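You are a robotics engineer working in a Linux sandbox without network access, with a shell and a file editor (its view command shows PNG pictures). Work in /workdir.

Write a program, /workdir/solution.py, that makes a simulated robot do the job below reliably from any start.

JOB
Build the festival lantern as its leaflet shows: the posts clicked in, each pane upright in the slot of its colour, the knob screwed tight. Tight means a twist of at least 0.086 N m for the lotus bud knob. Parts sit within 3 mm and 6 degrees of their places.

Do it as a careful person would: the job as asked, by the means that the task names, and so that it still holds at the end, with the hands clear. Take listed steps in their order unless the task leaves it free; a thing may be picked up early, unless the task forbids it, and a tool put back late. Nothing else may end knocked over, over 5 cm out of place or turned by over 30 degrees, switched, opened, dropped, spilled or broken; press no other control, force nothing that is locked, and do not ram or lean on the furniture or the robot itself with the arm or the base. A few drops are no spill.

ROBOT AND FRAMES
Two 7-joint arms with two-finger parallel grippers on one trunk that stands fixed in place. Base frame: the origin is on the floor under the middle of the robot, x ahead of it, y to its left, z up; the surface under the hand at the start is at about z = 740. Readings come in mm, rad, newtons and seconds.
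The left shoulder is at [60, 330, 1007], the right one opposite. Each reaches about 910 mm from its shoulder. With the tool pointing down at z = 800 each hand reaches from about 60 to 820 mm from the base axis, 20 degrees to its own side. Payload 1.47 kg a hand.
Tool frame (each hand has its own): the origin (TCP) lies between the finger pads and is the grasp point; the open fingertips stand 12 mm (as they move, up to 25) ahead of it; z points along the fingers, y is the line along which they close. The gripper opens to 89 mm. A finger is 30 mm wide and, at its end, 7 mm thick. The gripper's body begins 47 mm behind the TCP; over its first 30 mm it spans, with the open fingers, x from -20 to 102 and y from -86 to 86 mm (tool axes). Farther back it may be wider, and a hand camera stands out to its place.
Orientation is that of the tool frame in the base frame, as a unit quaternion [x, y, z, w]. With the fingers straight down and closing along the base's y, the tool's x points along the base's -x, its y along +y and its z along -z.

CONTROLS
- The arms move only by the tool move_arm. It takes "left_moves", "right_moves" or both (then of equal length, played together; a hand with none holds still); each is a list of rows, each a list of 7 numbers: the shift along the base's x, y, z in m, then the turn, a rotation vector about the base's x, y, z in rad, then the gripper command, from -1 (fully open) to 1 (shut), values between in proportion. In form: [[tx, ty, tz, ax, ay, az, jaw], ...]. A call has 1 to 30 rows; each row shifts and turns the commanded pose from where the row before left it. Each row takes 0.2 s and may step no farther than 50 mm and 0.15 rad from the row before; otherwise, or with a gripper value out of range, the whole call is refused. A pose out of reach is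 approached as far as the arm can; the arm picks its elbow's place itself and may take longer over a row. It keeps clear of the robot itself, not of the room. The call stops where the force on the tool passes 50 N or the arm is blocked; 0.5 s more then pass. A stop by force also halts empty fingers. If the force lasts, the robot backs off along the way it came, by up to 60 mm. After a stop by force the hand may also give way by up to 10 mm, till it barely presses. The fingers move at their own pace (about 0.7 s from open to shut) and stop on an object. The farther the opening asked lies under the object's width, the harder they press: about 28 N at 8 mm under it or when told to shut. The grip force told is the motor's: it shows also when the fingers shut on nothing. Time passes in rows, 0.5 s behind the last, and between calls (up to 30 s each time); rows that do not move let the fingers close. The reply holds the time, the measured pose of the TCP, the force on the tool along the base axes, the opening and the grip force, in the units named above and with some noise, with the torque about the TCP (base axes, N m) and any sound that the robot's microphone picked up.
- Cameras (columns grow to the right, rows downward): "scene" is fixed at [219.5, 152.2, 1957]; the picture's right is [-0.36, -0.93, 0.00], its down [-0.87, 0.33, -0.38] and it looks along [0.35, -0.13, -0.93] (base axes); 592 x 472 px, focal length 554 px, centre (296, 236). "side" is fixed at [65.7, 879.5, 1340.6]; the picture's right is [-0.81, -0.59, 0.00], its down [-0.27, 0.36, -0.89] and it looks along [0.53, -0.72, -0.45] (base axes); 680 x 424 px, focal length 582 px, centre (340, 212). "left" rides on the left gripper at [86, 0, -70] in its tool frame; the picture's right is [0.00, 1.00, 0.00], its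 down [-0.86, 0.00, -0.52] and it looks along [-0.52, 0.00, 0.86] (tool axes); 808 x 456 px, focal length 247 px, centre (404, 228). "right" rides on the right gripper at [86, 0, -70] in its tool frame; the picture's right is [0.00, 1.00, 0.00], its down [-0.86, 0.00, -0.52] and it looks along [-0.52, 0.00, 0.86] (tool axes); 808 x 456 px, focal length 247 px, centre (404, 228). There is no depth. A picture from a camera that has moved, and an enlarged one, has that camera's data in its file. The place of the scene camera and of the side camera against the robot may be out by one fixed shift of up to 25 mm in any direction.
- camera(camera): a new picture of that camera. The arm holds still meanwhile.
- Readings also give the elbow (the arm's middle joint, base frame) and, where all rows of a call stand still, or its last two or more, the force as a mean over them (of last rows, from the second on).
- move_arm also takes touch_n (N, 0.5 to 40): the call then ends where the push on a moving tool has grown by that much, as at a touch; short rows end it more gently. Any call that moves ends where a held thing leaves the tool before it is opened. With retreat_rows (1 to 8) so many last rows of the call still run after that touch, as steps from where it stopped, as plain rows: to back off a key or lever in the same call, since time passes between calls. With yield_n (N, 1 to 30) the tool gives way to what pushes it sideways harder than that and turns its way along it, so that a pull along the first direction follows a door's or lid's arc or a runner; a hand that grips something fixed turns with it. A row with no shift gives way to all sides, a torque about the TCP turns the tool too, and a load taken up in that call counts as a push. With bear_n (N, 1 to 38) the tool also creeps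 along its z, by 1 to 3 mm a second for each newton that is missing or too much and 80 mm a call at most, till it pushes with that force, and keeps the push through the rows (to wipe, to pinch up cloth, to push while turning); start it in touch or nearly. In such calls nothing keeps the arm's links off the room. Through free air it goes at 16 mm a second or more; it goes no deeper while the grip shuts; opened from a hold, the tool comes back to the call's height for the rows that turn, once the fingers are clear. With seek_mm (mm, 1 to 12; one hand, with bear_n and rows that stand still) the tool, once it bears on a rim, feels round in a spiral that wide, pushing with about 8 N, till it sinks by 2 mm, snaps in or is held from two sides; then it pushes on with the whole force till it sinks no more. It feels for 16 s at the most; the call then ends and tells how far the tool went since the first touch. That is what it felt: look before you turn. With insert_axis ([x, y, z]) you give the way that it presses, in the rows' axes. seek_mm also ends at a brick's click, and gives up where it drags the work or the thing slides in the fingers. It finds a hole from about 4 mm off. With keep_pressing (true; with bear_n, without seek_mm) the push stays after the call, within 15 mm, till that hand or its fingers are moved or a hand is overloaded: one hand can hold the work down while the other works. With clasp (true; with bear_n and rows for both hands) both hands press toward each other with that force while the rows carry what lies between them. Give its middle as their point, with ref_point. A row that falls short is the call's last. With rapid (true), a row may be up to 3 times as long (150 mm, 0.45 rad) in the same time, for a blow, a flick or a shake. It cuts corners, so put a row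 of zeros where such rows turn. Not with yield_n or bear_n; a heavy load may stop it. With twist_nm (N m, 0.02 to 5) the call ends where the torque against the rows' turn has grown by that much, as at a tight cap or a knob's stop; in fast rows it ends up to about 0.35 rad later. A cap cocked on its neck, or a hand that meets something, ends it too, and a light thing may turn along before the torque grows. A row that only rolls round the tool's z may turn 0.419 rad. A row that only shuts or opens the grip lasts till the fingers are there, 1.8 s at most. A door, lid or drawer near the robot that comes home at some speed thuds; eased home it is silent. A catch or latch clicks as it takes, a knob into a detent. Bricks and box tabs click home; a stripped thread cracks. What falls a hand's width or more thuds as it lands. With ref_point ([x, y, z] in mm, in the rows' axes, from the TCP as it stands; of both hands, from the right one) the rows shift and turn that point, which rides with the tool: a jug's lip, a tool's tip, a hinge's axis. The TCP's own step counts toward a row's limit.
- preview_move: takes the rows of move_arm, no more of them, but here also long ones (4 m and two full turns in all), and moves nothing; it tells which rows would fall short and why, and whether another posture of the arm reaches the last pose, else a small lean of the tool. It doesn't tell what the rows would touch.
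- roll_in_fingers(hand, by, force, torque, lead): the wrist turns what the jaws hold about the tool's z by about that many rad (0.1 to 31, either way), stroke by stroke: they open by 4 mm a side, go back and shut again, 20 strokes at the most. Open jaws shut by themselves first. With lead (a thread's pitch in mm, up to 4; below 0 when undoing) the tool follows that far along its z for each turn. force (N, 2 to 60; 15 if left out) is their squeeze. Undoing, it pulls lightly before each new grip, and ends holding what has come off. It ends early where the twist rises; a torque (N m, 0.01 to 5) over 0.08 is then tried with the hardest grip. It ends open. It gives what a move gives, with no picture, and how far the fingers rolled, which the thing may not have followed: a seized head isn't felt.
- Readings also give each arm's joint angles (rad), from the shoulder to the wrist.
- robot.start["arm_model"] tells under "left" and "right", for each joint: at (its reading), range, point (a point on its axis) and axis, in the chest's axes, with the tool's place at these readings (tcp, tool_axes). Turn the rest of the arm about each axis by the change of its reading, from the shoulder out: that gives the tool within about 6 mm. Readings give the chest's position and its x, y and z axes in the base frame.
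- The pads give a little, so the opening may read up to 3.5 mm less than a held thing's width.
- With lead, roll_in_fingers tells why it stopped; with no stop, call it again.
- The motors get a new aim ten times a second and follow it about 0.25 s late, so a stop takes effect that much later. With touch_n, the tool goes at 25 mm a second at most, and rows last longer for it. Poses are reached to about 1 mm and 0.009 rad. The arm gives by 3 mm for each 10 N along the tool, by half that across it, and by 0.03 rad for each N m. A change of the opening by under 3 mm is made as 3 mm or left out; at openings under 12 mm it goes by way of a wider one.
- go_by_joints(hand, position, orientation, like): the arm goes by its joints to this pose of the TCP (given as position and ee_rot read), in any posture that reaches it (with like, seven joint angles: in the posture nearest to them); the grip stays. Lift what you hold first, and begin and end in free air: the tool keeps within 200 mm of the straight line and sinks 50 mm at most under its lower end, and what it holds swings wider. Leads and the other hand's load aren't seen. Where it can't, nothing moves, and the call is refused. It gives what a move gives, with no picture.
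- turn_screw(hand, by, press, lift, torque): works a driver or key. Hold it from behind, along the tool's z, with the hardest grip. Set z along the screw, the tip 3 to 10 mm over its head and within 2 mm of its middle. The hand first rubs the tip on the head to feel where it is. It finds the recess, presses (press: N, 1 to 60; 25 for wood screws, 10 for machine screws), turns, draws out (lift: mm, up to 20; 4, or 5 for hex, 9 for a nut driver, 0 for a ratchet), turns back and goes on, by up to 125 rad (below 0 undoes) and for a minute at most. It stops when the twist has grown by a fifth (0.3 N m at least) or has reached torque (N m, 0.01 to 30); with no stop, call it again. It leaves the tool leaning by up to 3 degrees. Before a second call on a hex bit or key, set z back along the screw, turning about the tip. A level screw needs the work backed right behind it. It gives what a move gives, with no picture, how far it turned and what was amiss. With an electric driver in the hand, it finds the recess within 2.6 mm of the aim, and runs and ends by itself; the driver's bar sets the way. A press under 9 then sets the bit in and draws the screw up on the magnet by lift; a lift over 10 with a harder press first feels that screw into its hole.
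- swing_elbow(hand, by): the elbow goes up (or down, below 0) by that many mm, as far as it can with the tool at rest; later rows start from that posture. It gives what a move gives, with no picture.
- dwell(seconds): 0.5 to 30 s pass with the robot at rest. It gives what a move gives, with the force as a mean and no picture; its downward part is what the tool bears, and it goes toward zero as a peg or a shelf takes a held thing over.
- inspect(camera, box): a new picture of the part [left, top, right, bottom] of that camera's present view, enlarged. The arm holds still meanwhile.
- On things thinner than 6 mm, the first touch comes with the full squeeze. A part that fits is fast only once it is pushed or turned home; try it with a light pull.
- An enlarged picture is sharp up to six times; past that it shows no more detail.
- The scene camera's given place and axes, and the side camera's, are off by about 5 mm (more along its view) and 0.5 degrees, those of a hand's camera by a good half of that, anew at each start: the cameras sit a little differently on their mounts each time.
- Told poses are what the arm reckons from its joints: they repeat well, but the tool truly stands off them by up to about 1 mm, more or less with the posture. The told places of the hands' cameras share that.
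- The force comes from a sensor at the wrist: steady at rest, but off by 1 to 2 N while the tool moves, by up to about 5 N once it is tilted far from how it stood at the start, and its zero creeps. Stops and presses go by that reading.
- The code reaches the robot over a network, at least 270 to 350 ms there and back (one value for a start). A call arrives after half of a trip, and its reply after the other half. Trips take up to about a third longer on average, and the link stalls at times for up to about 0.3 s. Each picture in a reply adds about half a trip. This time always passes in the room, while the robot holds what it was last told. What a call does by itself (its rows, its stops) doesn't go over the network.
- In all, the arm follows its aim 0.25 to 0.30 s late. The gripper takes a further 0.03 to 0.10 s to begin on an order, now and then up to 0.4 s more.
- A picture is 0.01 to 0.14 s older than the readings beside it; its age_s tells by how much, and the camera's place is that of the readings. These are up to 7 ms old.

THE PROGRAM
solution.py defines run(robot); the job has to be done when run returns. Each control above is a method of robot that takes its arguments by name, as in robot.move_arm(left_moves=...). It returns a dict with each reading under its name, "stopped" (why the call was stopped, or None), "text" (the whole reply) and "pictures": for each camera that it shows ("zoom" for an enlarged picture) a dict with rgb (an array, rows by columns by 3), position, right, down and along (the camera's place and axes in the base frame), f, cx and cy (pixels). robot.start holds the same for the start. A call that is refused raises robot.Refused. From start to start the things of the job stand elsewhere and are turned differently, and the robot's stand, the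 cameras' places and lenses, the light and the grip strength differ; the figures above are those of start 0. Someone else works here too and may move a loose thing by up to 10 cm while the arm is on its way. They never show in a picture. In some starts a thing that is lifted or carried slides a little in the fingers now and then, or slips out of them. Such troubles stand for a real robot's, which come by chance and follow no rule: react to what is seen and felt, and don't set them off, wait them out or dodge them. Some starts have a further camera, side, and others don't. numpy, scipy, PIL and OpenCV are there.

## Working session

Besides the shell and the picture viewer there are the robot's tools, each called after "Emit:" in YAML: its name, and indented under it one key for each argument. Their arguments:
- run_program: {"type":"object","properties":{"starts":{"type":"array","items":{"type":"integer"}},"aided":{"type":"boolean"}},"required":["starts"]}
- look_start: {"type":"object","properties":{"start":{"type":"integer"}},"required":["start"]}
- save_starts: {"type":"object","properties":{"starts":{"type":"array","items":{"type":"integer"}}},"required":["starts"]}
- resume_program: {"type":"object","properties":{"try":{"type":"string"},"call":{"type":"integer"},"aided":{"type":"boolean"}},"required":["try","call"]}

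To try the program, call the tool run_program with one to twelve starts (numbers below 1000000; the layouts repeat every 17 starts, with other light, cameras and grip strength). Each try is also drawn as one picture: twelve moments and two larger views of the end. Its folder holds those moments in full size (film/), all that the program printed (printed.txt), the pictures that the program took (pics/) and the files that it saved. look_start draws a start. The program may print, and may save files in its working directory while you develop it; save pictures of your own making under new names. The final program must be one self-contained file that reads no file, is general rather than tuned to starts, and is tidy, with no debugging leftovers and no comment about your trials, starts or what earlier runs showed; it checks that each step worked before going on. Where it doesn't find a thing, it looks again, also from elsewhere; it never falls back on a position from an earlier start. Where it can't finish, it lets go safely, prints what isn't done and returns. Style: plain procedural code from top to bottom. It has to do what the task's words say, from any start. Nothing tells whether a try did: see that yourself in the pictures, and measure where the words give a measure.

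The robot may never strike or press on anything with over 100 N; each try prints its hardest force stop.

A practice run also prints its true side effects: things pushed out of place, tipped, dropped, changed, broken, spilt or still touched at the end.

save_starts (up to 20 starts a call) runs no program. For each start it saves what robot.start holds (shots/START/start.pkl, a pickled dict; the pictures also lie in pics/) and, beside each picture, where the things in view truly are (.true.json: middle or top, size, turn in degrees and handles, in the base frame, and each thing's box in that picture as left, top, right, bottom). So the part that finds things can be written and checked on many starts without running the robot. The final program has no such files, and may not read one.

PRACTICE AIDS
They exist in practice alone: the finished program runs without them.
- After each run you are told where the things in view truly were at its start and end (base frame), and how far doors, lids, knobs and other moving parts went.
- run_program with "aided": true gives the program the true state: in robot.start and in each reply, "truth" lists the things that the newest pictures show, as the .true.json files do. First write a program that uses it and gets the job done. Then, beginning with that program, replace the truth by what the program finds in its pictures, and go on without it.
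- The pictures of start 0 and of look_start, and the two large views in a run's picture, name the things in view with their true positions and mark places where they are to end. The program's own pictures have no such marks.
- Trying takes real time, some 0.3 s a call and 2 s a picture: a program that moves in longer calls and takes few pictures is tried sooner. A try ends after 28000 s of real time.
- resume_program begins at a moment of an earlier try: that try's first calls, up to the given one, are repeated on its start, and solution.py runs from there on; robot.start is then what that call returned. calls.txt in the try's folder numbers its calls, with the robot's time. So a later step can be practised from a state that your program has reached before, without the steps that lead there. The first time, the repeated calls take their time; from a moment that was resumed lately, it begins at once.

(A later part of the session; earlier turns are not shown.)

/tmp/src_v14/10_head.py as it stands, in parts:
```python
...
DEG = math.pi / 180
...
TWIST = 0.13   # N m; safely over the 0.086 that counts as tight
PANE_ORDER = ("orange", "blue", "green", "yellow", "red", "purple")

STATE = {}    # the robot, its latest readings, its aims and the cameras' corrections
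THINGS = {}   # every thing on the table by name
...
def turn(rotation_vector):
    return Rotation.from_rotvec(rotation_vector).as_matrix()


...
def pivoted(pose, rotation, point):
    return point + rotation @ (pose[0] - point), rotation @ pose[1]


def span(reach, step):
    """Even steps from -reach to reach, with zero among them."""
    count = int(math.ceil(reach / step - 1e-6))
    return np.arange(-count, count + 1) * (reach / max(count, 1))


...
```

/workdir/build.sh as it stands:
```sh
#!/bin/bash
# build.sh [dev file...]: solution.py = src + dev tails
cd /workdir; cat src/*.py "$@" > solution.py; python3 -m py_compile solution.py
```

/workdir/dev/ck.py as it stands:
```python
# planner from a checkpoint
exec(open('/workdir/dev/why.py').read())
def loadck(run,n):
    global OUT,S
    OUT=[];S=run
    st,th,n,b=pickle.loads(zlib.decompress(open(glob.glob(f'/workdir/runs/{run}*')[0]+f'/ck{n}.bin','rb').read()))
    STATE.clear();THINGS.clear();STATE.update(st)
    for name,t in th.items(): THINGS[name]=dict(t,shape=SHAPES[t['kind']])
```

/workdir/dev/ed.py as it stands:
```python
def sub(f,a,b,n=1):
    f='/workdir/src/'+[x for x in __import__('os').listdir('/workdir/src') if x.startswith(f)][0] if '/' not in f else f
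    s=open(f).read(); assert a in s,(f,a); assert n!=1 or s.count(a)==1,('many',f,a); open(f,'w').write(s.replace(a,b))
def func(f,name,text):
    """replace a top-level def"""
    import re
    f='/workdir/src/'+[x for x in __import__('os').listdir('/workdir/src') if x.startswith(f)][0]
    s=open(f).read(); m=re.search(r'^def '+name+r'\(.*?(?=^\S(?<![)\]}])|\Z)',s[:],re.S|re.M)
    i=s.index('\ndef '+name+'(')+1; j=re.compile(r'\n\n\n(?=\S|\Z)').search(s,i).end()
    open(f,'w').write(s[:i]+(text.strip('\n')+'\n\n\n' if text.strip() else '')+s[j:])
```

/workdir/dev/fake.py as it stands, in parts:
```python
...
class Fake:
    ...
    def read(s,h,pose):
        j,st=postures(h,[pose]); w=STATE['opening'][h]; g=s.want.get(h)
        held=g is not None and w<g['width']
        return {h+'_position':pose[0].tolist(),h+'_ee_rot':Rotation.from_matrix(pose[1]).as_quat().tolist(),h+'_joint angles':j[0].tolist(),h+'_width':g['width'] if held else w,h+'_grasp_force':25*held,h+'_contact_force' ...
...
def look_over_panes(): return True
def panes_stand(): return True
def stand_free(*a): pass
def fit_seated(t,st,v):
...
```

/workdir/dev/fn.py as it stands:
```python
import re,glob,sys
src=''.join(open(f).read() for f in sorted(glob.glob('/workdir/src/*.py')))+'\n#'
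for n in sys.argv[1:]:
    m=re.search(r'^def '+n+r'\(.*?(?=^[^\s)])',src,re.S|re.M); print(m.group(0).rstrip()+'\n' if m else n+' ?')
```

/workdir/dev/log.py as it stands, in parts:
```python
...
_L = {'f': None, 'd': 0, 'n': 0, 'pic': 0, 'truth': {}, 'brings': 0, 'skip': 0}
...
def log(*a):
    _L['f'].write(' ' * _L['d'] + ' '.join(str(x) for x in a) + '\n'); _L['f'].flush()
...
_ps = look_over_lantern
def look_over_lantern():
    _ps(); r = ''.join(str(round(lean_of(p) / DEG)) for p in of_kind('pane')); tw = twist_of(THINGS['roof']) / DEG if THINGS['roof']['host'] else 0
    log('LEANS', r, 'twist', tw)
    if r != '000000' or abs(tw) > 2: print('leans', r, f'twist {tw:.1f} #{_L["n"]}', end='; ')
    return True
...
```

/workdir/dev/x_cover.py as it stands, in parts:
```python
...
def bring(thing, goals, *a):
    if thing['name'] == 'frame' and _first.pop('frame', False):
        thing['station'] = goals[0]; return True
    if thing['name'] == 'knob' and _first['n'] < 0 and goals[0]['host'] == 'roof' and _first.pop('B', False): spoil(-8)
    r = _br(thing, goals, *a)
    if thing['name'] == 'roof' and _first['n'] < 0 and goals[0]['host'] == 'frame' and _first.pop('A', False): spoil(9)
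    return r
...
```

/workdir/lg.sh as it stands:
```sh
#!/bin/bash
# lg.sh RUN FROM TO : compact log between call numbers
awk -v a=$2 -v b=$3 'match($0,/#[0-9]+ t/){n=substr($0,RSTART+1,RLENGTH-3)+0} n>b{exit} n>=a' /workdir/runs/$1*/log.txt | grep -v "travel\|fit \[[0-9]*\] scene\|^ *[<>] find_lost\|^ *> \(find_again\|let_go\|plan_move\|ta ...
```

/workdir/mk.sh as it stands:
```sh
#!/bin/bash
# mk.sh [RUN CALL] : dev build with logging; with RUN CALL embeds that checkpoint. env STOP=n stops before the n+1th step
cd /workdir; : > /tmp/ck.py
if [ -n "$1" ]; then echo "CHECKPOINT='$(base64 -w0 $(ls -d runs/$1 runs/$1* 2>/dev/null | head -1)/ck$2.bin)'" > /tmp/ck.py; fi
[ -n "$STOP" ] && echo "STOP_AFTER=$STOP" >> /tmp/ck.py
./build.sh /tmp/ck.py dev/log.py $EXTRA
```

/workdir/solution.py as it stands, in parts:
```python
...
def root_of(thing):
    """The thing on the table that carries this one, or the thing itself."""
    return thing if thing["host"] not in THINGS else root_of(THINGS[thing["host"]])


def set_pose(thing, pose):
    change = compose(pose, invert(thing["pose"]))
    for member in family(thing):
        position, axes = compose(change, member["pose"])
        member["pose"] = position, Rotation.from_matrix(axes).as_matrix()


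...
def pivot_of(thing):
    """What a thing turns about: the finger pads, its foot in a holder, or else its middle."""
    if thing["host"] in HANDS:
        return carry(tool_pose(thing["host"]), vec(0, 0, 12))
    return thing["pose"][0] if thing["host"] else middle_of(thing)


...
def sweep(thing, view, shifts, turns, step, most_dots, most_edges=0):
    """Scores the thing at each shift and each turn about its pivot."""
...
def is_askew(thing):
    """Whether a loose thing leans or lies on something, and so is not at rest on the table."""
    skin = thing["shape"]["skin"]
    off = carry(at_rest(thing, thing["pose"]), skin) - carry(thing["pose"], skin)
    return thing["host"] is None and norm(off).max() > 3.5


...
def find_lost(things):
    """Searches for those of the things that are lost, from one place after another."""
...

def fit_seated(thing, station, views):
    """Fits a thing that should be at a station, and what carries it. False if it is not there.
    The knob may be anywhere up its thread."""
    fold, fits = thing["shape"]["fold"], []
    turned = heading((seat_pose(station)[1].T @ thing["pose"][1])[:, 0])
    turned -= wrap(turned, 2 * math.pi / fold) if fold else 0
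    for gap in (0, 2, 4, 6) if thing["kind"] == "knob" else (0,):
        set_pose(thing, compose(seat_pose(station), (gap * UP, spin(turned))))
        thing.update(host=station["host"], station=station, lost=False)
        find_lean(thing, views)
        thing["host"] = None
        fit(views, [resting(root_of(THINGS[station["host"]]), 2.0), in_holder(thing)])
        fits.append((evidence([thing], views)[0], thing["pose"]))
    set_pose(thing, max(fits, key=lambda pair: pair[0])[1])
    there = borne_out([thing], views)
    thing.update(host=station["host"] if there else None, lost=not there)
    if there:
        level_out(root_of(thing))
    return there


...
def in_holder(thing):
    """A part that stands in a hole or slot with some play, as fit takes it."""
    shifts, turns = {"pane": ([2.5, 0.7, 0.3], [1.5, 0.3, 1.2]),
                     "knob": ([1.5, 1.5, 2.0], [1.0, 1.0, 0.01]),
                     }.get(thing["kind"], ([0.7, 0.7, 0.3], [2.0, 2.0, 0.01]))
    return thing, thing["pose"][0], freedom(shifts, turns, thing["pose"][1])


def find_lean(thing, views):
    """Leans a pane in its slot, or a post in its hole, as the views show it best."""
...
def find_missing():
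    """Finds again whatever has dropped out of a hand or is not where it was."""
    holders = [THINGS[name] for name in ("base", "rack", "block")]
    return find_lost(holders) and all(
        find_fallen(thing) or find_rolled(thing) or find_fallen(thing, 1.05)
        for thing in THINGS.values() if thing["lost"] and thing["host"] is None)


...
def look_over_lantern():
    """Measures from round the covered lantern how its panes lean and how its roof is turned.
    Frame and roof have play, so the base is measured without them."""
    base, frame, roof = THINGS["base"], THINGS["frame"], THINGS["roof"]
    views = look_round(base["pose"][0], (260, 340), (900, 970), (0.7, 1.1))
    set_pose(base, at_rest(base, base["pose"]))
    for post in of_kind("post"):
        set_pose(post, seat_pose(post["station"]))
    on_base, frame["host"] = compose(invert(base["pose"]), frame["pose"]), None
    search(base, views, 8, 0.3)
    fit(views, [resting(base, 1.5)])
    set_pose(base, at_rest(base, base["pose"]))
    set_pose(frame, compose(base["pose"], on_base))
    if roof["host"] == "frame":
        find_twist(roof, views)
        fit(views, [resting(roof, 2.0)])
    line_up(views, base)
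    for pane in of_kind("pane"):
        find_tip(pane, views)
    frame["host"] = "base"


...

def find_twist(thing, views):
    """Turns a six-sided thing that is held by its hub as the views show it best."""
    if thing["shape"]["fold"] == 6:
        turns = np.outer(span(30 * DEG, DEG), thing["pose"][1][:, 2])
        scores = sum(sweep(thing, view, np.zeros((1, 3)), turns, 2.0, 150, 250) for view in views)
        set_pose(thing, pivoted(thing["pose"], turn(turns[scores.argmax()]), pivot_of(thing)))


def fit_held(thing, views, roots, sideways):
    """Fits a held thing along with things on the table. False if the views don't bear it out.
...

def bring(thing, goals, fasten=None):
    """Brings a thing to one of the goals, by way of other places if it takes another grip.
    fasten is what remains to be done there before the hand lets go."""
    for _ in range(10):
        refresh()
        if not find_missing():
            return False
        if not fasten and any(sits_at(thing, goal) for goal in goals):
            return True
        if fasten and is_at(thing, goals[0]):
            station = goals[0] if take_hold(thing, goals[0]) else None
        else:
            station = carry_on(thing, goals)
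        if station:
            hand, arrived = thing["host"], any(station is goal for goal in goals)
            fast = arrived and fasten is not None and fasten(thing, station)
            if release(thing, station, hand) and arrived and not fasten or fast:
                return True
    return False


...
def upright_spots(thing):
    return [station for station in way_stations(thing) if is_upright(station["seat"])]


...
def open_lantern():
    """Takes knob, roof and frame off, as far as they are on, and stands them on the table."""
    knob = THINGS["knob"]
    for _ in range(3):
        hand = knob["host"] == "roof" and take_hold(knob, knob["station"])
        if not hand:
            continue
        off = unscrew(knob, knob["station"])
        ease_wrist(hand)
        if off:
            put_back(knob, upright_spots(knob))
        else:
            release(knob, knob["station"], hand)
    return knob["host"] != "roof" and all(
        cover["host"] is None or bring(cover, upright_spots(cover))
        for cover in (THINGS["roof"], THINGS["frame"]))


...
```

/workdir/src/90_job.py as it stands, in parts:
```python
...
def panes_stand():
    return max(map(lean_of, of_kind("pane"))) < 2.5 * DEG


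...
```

```bash
cd /workdir && grep -n '"rack", "block"' src/*.py | cut -c1-140; grep -n "^HANDS\|^PANE_ORDER" src/10_head.py; cat > /tmp/e.py <<'EOF'
exec(open('/workdir/dev/ed.py').read())
import glob,os
def where(name): return next(os.path.basename(f)[:2] for f in glob.glob('/workdir/src/*.py') if '\ndef '+name+'(' in open(f).read())
print({n:where(n) for n in ('find_lean','find_twist','fit_seated','in_holder')})
sub(where('fit_seated'),'''        find_lean(thing, views)
        thing["host"] = None
''','''        (find_twist if thing["kind"] == "roof" else find_lean)(thing, views)
        thing["host"] = None
''')
sub(where('fit_seated'),'''    The knob may be anywhere up its thread."""''','''    The knob may be anywhere up its thread, and the roof may have spun on its stud."""''')
sub(where('in_holder'),'''                     "knob": ([1.5''','''                     "roof": ([0.7, 0.7, 0.3], [2.0, 2.0, 1.0]),
                     "knob": ([1.5''')
func('80','find_twist','')
sub(where('fit_seated'),'def fit_seated(','''def find_twist(thing, views):
    """Turns a six-sided thing about its hub as the views show it best."""
    if thing["shape"]["fold"] == 6:
        turns = np.outer(span(30 * DEG, DEG), thing["pose"][1][:, 2])
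        scores = sum(sweep(thing, view, np.zeros((1, 3)), turns, 2.0, 150, 250) for view in views)
        set_pose(thing, pivoted(thing["pose"], turn(turns[scores.argmax()]), pivot_of(thing)))


def fit_seated(''')
sub('57','''    holders = [THINGS[name] for name in ("base", "rack", "block")]
    return find_lost(holders) and all(''','''    return find_lost([THINGS[name] for name in HOLDERS]) and all(''')
sub('10','\nPANE_ORDER','\nHOLDERS = ("base", "rack", "block")\nPANE_ORDER')
sub('90','''def bring(thing, goals, fasten=None):''','''def is_ready(station):
    """Whether what a station is on sits where it should. If that has come off, it is put back."""
    root = station["host"] and root_of(THINGS[station["host"]])
    return not root or root["name"] in HOLDERS or bring(root, [root["station"]])


def bring(thing, goals, fasten=None):''')
sub('90','''        if not find_missing():
            return False
        if not fasten''','''        if not (find_missing() and is_ready(goals[0])):
            return False
        if not fasten''')
sub('90','''        cover["host"] is None or bring(cover, upright_spots(cover))''','''        cover["host"] is None and not is_askew(cover) or bring(cover, upright_spots(cover))''')
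EOF
python3 /tmp/e.py; ./build.sh; awk 'length>100' solution.py; sed -n 1,40p src/10_head.py; python3 dev/fn.py way_stations pivot_of
```

```text
src/55_survey.py:19:    for kind in ("leaflet", "base", "roof", "frame", "rack", "block", "drum", "lamp", "knob"):
src/57_fallen.py:318:    holders = [THINGS[name] for name in ("base", "rack", "block")]
src/90_job.py:29:        if thing["host"] in ("rack", "block"):
16:HANDS = ("left", "right")
26:PANE_ORDER = ("orange", "blue", "green", "yellow", "red", "purple")
{'find_lean': '55', 'find_twist': '80', 'fit_seated': '55', 'in_holder': '55'}
"""Builds the festival lantern in the order of its leaflet.

Lengths are in mm and angles in rad. A pose is a pair (position, axes). Each thing is found by
fitting its known shape to the pictures, and is looked at again before it is taken or joined.
"""
import itertools
import math

import cv2
import numpy as np
from scipy.ndimage import gaussian_filter
from scipy.optimize import least_squares, linear_sum_assignment
from scipy.spatial import ConvexHull, cKDTree
from scipy.spatial.transform import Rotation

HANDS = ("left", "right")
SIDE = {"left": 1.0, "right": -1.0}
TABLE = 740.0
OPEN = 89.0
DEG = math.pi / 180
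UP = np.array([0.0, 0.0, 1.0])
LEVEL = np.eye(3)
ORIGIN = (np.zeros(3), LEVEL)
SITE = np.array([510.0, 0.0, TABLE])   # where both hands reach all round the lantern
TWIST = 0.13   # N m; safely over the 0.086 that counts as tight
HOLDERS = ("base", "rack", "block")
PANE_ORDER = ("orange", "blue", "green", "yellow", "red", "purple")

STATE = {}    # the robot, its latest readings, its aims and the cameras' corrections
THINGS = {}   # every thing on the table by name


# ---------------------------------------------------------------- vectors and poses

def vec(*numbers):
    return np.array(numbers, float)


def norm(vector):
    return np.linalg.norm(vector, axis=-1)
def way_stations(thing):
    """Places where a thing may be put down, to be taken again by another grip."""
    if thing["kind"] in ("pane", "post"):
        holder, seats = ("rack", RACK_SLOTS) if thing["kind"] == "pane" else ("block", BLOCK_HOLES)
        taken = [rider["pose"][0] for rider in riders(holder)]
        return [holder_station(holder, seat) for seat in seats
                if all(norm(carry(THINGS[holder]["pose"], seat[0]) - p) > 15 for p in taken)]
    stations = []
    for hand, (position, axes) in itertools.product(HANDS, resting_poses(thing["kind"])):
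        for spot in free_spots(hand, thing):
            bearing = heading(spot - shoulder(hand)[:2])
            for yaw in (0,) if is_upright((position, axes)) else (1.8, -1.8):
                height = position[2] + 5 * is_upright((position, axes))
                stations.append(table_station((vec(*spot, height), spin(bearing + yaw) @ axes)))
    return stations

def pivot_of(thing):
    """What a thing turns about: the finger pads, its foot in a holder, or else its middle."""
    if thing["host"] in HANDS:
        return carry(tool_pose(thing["host"]), vec(0, 0, 12))
    return thing["pose"][0] if thing["host"] else middle_of(thing)
```

```bash
cd /workdir && sed -e "s/'n': 2,/'n': 1,/; s/spoil(9)/spoil(15)/; s/spoil(-8)/spoil(-11)/" dev/x_cover.py > dev/x_twist.py && python3 - <<'EOF'
s=open('/workdir/dev/x_twist.py').read()
s=s.replace("_first['n'] < 0 and goals[0]['host'] == 'frame'","goals[0]['host'] == 'frame'")
s+="def panes_stand(): return True\n"
open('/workdir/dev/x_twist.py','w').write(s)
s=open('/workdir/dev/log.py').read()
s=s.replace("    _ps(); r = ","    _L['mute'] = 1; _ps(); _L['mute'] = 0; r = ")
open('/workdir/dev/log.py','w').write(s)
EOF
EXTRA=dev/x_twist.py ./mk.sh 031_start3 1110
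```

```text
(no output)
```

Emit:
resume_program:
  try: "031_start3"
  call: 1110

```text
start 3: the program ran to its end; ended at 3290 s after 279 calls; force stops 0; side effects: none; picture: runs/046_start3/film.png
truly, at the start (base frame, mm): lantern base middle [620.0, -61.0, 756.0], turned 8.0 degrees; lantern lamp middle [856.0, -230.0, 790.0], turned 134.0 degrees; shadow drum middle [877.0, -326.0, 768.0], turned -79.0 degrees; carp pane middle [627.0, -233.0, 805.0], turned -93.0 degrees; star pane middle [731.0, -238.0, 805.0], turned -93.0 degrees; lotus pane middle [557.0, -230.0, 805.0], turned -93.0 degrees; moon pane middle [662.0, -234.0, 805.0], turned -93.0 degrees; hare pane middle [592.0, -231.0, 805.0], turned -93.0 degrees; drum pane middle [697.0, -236.0, 805.0], turned -93.0 degrees; top frame middle [646.0, 317.0, 772.0], turned -65.0 degrees; lantern roof middle [633.0, -424.0, 762.0], turned -14.0 degrees; lantern post middle [566.0, 158.0, 813.0], turned -91.0 degrees; lantern post middle [606.0, 157.0, 813.0], turned -91.0 degrees; lantern post middle [646.0, 156.0, 813.0], turned -91.0 degrees; lantern post middle [565.0, 118.0, 813.0], turned -91.0 degrees; lantern post middle [605.0, 117.0, 813.0], turned -91.0 degrees
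truly, at the end (base frame, mm): lantern base middle [486.0, -46.0, 756.0], turned 7.0 degrees; lantern lamp middle [487.0, -47.0, 808.0], turned 112.0 degrees; shadow drum middle [486.0, -47.0, 822.0], turned -72.0 degrees; carp pane middle [494.0, -115.0, 817.0], turned -173.0 degrees; star pane middle [550.0, -74.0, 817.0], turned -112.0 degrees; lotus pane middle [547.0, -1.0, 817.0], turned -53.0 degrees; moon pane middle [477.0, 22.0, 817.0], turned -173.0 degrees; hare pane middle [422.0, -20.0, 817.0], turned -112.0 degrees; drum pane middle [432.0, -89.0, 817.0], turned 127.0 degrees; top frame middle [486.0, -46.0, 914.0], turned -112.0 degrees; lantern roof middle [486.0, -47.0, 914.0], turned 8.0 degrees; lantern post middle [535.0, -110.0, 826.0], turned -94.0 degrees; lantern post middle [455.0, -120.0, 826.0], turned 133.0 degrees; lantern post middle [407.0, -57.0, 826.0], turned -85.0 degrees; lantern post middle [566.0, -36.0, 826.0], turned -42.0 degrees; lantern post middle [517.0, 27.0, 826.0], turned -114.0 degrees
spoiled 15 1156; leans 700000 twist 14.3 #1177; leans 700000 twist 7.8 #1210; leans 700000 twist -1.6 #1241; spoiled -11 1251; leans 700000 twist -12.2 #1326; leans 700000 twist 0.0 #1389; The lantern is built.
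cpu 138s calls 1389 time 3290
```

```bash
cd /workdir && W=200 ./lg.sh 046 1177 1189 | grep -v "^fit .* base" | sed 's/\[\([0-9]*\), [0-9, ]*\]/[\1..]/' | cut -c1-140 | sed -n 4,26p; W=260 ./lg.sh 046 1326 1389 | grep "roll_in\|loosen\|square\|screw" | sed 's/ F \[[^]]*\]//' | cut -c1-200; python3 dev/fn.py go_exactly go eased
```

```text
< look_over_lantern True (22s)
> square roof
> grasp roof left grip0/36 5.24
#1178 t2591 l25 [485.1 -48.6 1011. ] F [-0.5 2.1 -1. ] T [-330 -70 20] w 50.8 0.1 
fit [21] left roof [484.8 -46.5 892.7] yaw 21.4 z [0.1 0.1] moved [0.1 -0.1 0.3] 0.1deg ev 0.94 0.85 400
< look_at True 
#1180 t2593 l1 [485.5 -45.8 1007. ] F [-0.4 1.9 -1. ] T [-310 -40 10] w 50.8 0.1 
#1181 t2596 l2 T5 [484.8 -46.9 946.7] F [-0.3 2. -1.1] T [-320 -50 20] w 50.8 0.1 
#1182 t2598 l1 [484.8 -47. 946.9] F [-0.3 1.9 -1.1] T [-330 -50 30] w 33.2 27.0 
< grasp True 
< take_hold left 
#1183 t2600 l3 T8 [484.7 -47.1 946.9] F [-0.2 1.9 -0.9] T [-330 -20 20] w 33.2 27.1 
> release roof @frame left
#1184 t2601 l1 [484.6 -47.2 946.9] F [-0.3 1.9 -1.2] T [-310 -50 20] w 50.4 0.1 
#1185 t2602 l2 [484.4 -46.3 1012.1] F [-0.4 2.3 -1.5] T [-330 -60 10] w 50.4 0.1 
> check_seat roof @frame
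> fit_seated roof @frame [view:left view:right]
fit [22..] left roof [483.6 -46.9 892.5] yaw 15.3 z [0.2 -0. ] moved [-1. -0.2 0.5] 0.4deg ev 0.92 0.87 583
< fit_seated True 
< check_seat True 
< release True 
< square None 
CHECKPOINT 1187 bring roof
> loosen knob
#1334 t3151 roll_in_fingers r0 {'by': -4, 'force': 15, 'torque': 1} [487.3 -47.2 965.8] T [-30 200 -10] w 38.5 0.1 fingers rolled: -3.997 | strokes: 3
< loosen True 
> square roof
< square None 
> bring knob [@roof] screw
> screw knob @roof
#1358 t3200 roll_in_fingers l0 {'by': 0.8, 'force': 15, 'torque': 0.13, 'lead': 1.0} [486.5 -47.8 967.3] T [-300 -40 20] w 38.5 0.1 fingers rolled: 0.803 | strokes: 1
#1365 t3232 roll_in_fingers l0 {'by': 20, 'force': 15, 'torque': 0.13, 'lead': 1.0} [485.4 -46.5 965.1] T [-260 10 20] w 38.5 0.0 the twist at the wrist rose to the torque asked for fingers rolled: 2.
< screw True 
def go_exactly(hand, goal, within=0.8, **options):
    for _ in range(3):
        if off_goal(hand, goal) > within and not go(hand, eased(hand, goal), **options):
            return False
    return off_goal(hand, goal) < 3

def go(hand, goal, **options):
    """A short straight move, steered by where the hand really is."""
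    now, aim = tool_pose(hand), STATE["aim"][hand]
    end = aim[0] + goal[0] - now[0], goal[1] @ now[1].T @ aim[1]
    return play(hand, straight(aim, end), **options)

def eased(hand, goal):
    """A goal drawn a little toward the hand: the joints stick, so full corrections overshoot."""
    error = goal[0] - tool_pose(hand)[0]
    return shifted(goal, -np.clip(0.6 * error, -0.35, 0.35))
```

```bash
cd /workdir && ./build.sh; diff data/solution_v14.py solution.py | grep '^>' | cut -c3- | grep -n '"""\|#' | cut -c1-130; python3 - <<'EOF'
import ast,re
s=open('/workdir/solution.py').read(); t=ast.parse(s)
defs=[n.name for n in t.body if isinstance(n,ast.FunctionDef)]
print('dups',{d for d in defs if defs.count(d)>1},'unused',[d for d in defs if len(re.findall(r'\b'+d+r'\b',s))<2])
import builtins
names={n.id for n in ast.walk(t) if isinstance(n,ast.Name) and isinstance(n.ctx,ast.Load)}
bound={n.id for n in ast.walk(t) if isinstance(n,ast.Name) and not isinstance(n.ctx,ast.Load)}|{n.name for n in ast.walk(t) if isinstance(n,ast.FunctionDef)}|{a.arg for a in ast.walk(t) if isinstance(a,ast.arg)}|{(a.asname or a.name) for n in ast.walk(t) if isinstance(n,(ast.Import,ast.ImportFrom)) for a in n.names}
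print('unbound',names-bound-set(dir(builtins)))
print(len(s.split('\n')),'lines; prints',s.count('print('),'open(',len(re.findall(r'\bopen\(',s)))
EOF
(time timeout 500 python3 dev/fake.py '[0]' 1) 2>&1 | tail -8 | cut -c1-200
```

```text
4:    """Turns a six-sided thing about its hub as the views show it best."""
11:    The knob may be anywhere up its thread, and the roof may have spun on its stud."""
16:    """Shifts each view that shows enough of a thing till it shows it just where it is posed."""
34:    """How far the roof, which may spin on its stud, is from having its corners over the posts."""
39:    """Measures from round the covered lantern how its panes lean and how its roof is turned.
40:    Frame and roof have play, so the base is measured without them."""
49:    """Takes the hand to a pose by a clear way. False if it did not get there. It lifts off what
50:    it bumps into, and then feels its way for a while."""
59:    """Takes an arm that is stuck, by its joints, to an easy posture high over where it is. The
60:    hand swings wide on that way, so it is lifted first."""
68:    """Rolls the knob on its thread by so many rad, or till it resists; then True. A hand that is
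69:    to go along the thread with it also pulls when it undoes."""
74:    """Rolls the tool back from the end of the wrist's range, where turning the knob leaves it."""
91:    """Turns the tight knob back till it no longer clamps the roof. False if it is not grasped."""
102:    """Whether a hand that has pulled at the knob sees the roof still in its seat."""
112:    """Turns the held knob up its thread and lifts it off. False if the hand is left without it.
113:    A pull may lift roof and frame too, so the hand pulls only on the last turn."""
123:    """Takes a roof that has spun on its stud and turns it till its corners are over the posts."""
132:    """Whether what a station is on sits where it should. If that has come off, it is put back."""
151:    """Puts frame, roof or knob on and looks the lantern over. A roof that has spun meanwhile is
152:    turned back."""
dups set() unused []
unbound set()
3267 lines; prints 1 open( 0
  File "<string>", line 3198, in put_on
  File "<string>", line 1735, in look_over_lantern
  File "<string>", line 853, in search
IndexError: list index out of range

real	0m18.972s
user	0m19.219s
sys	0m0.100s
```

```bash
cd /workdir && grep -n "panes_stand" dev/fake.py | cut -c1-200; sed -i 's/panes_stand/look_over_lantern/g' dev/fake.py; (timeout 500 python3 dev/fake.py '[0]' 1) 2>&1 | tail -3 | cut -c1-200; md5sum solution.py; cp solution.py data/solution_v16.py; rm -rf data/src_v16; cp -r src data/src_v16; df -h /workdir | tail -1
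```

```text
33:def panes_stand(): return True
0 20s sim552 OK [500. -10.] knobR60 lampL45 drumR50 baseL45 poL0 poL0 poL0 poL0 poL0 poL0 paR0 paR0 paR0 paR20e paR0 paR0 paR20e paR0 frameL0 roofR0 knobR0
ebd5e29564042a32e950e79ba0cd5617  solution.py
/dev/vda        252G   14G   68G  17% /
```

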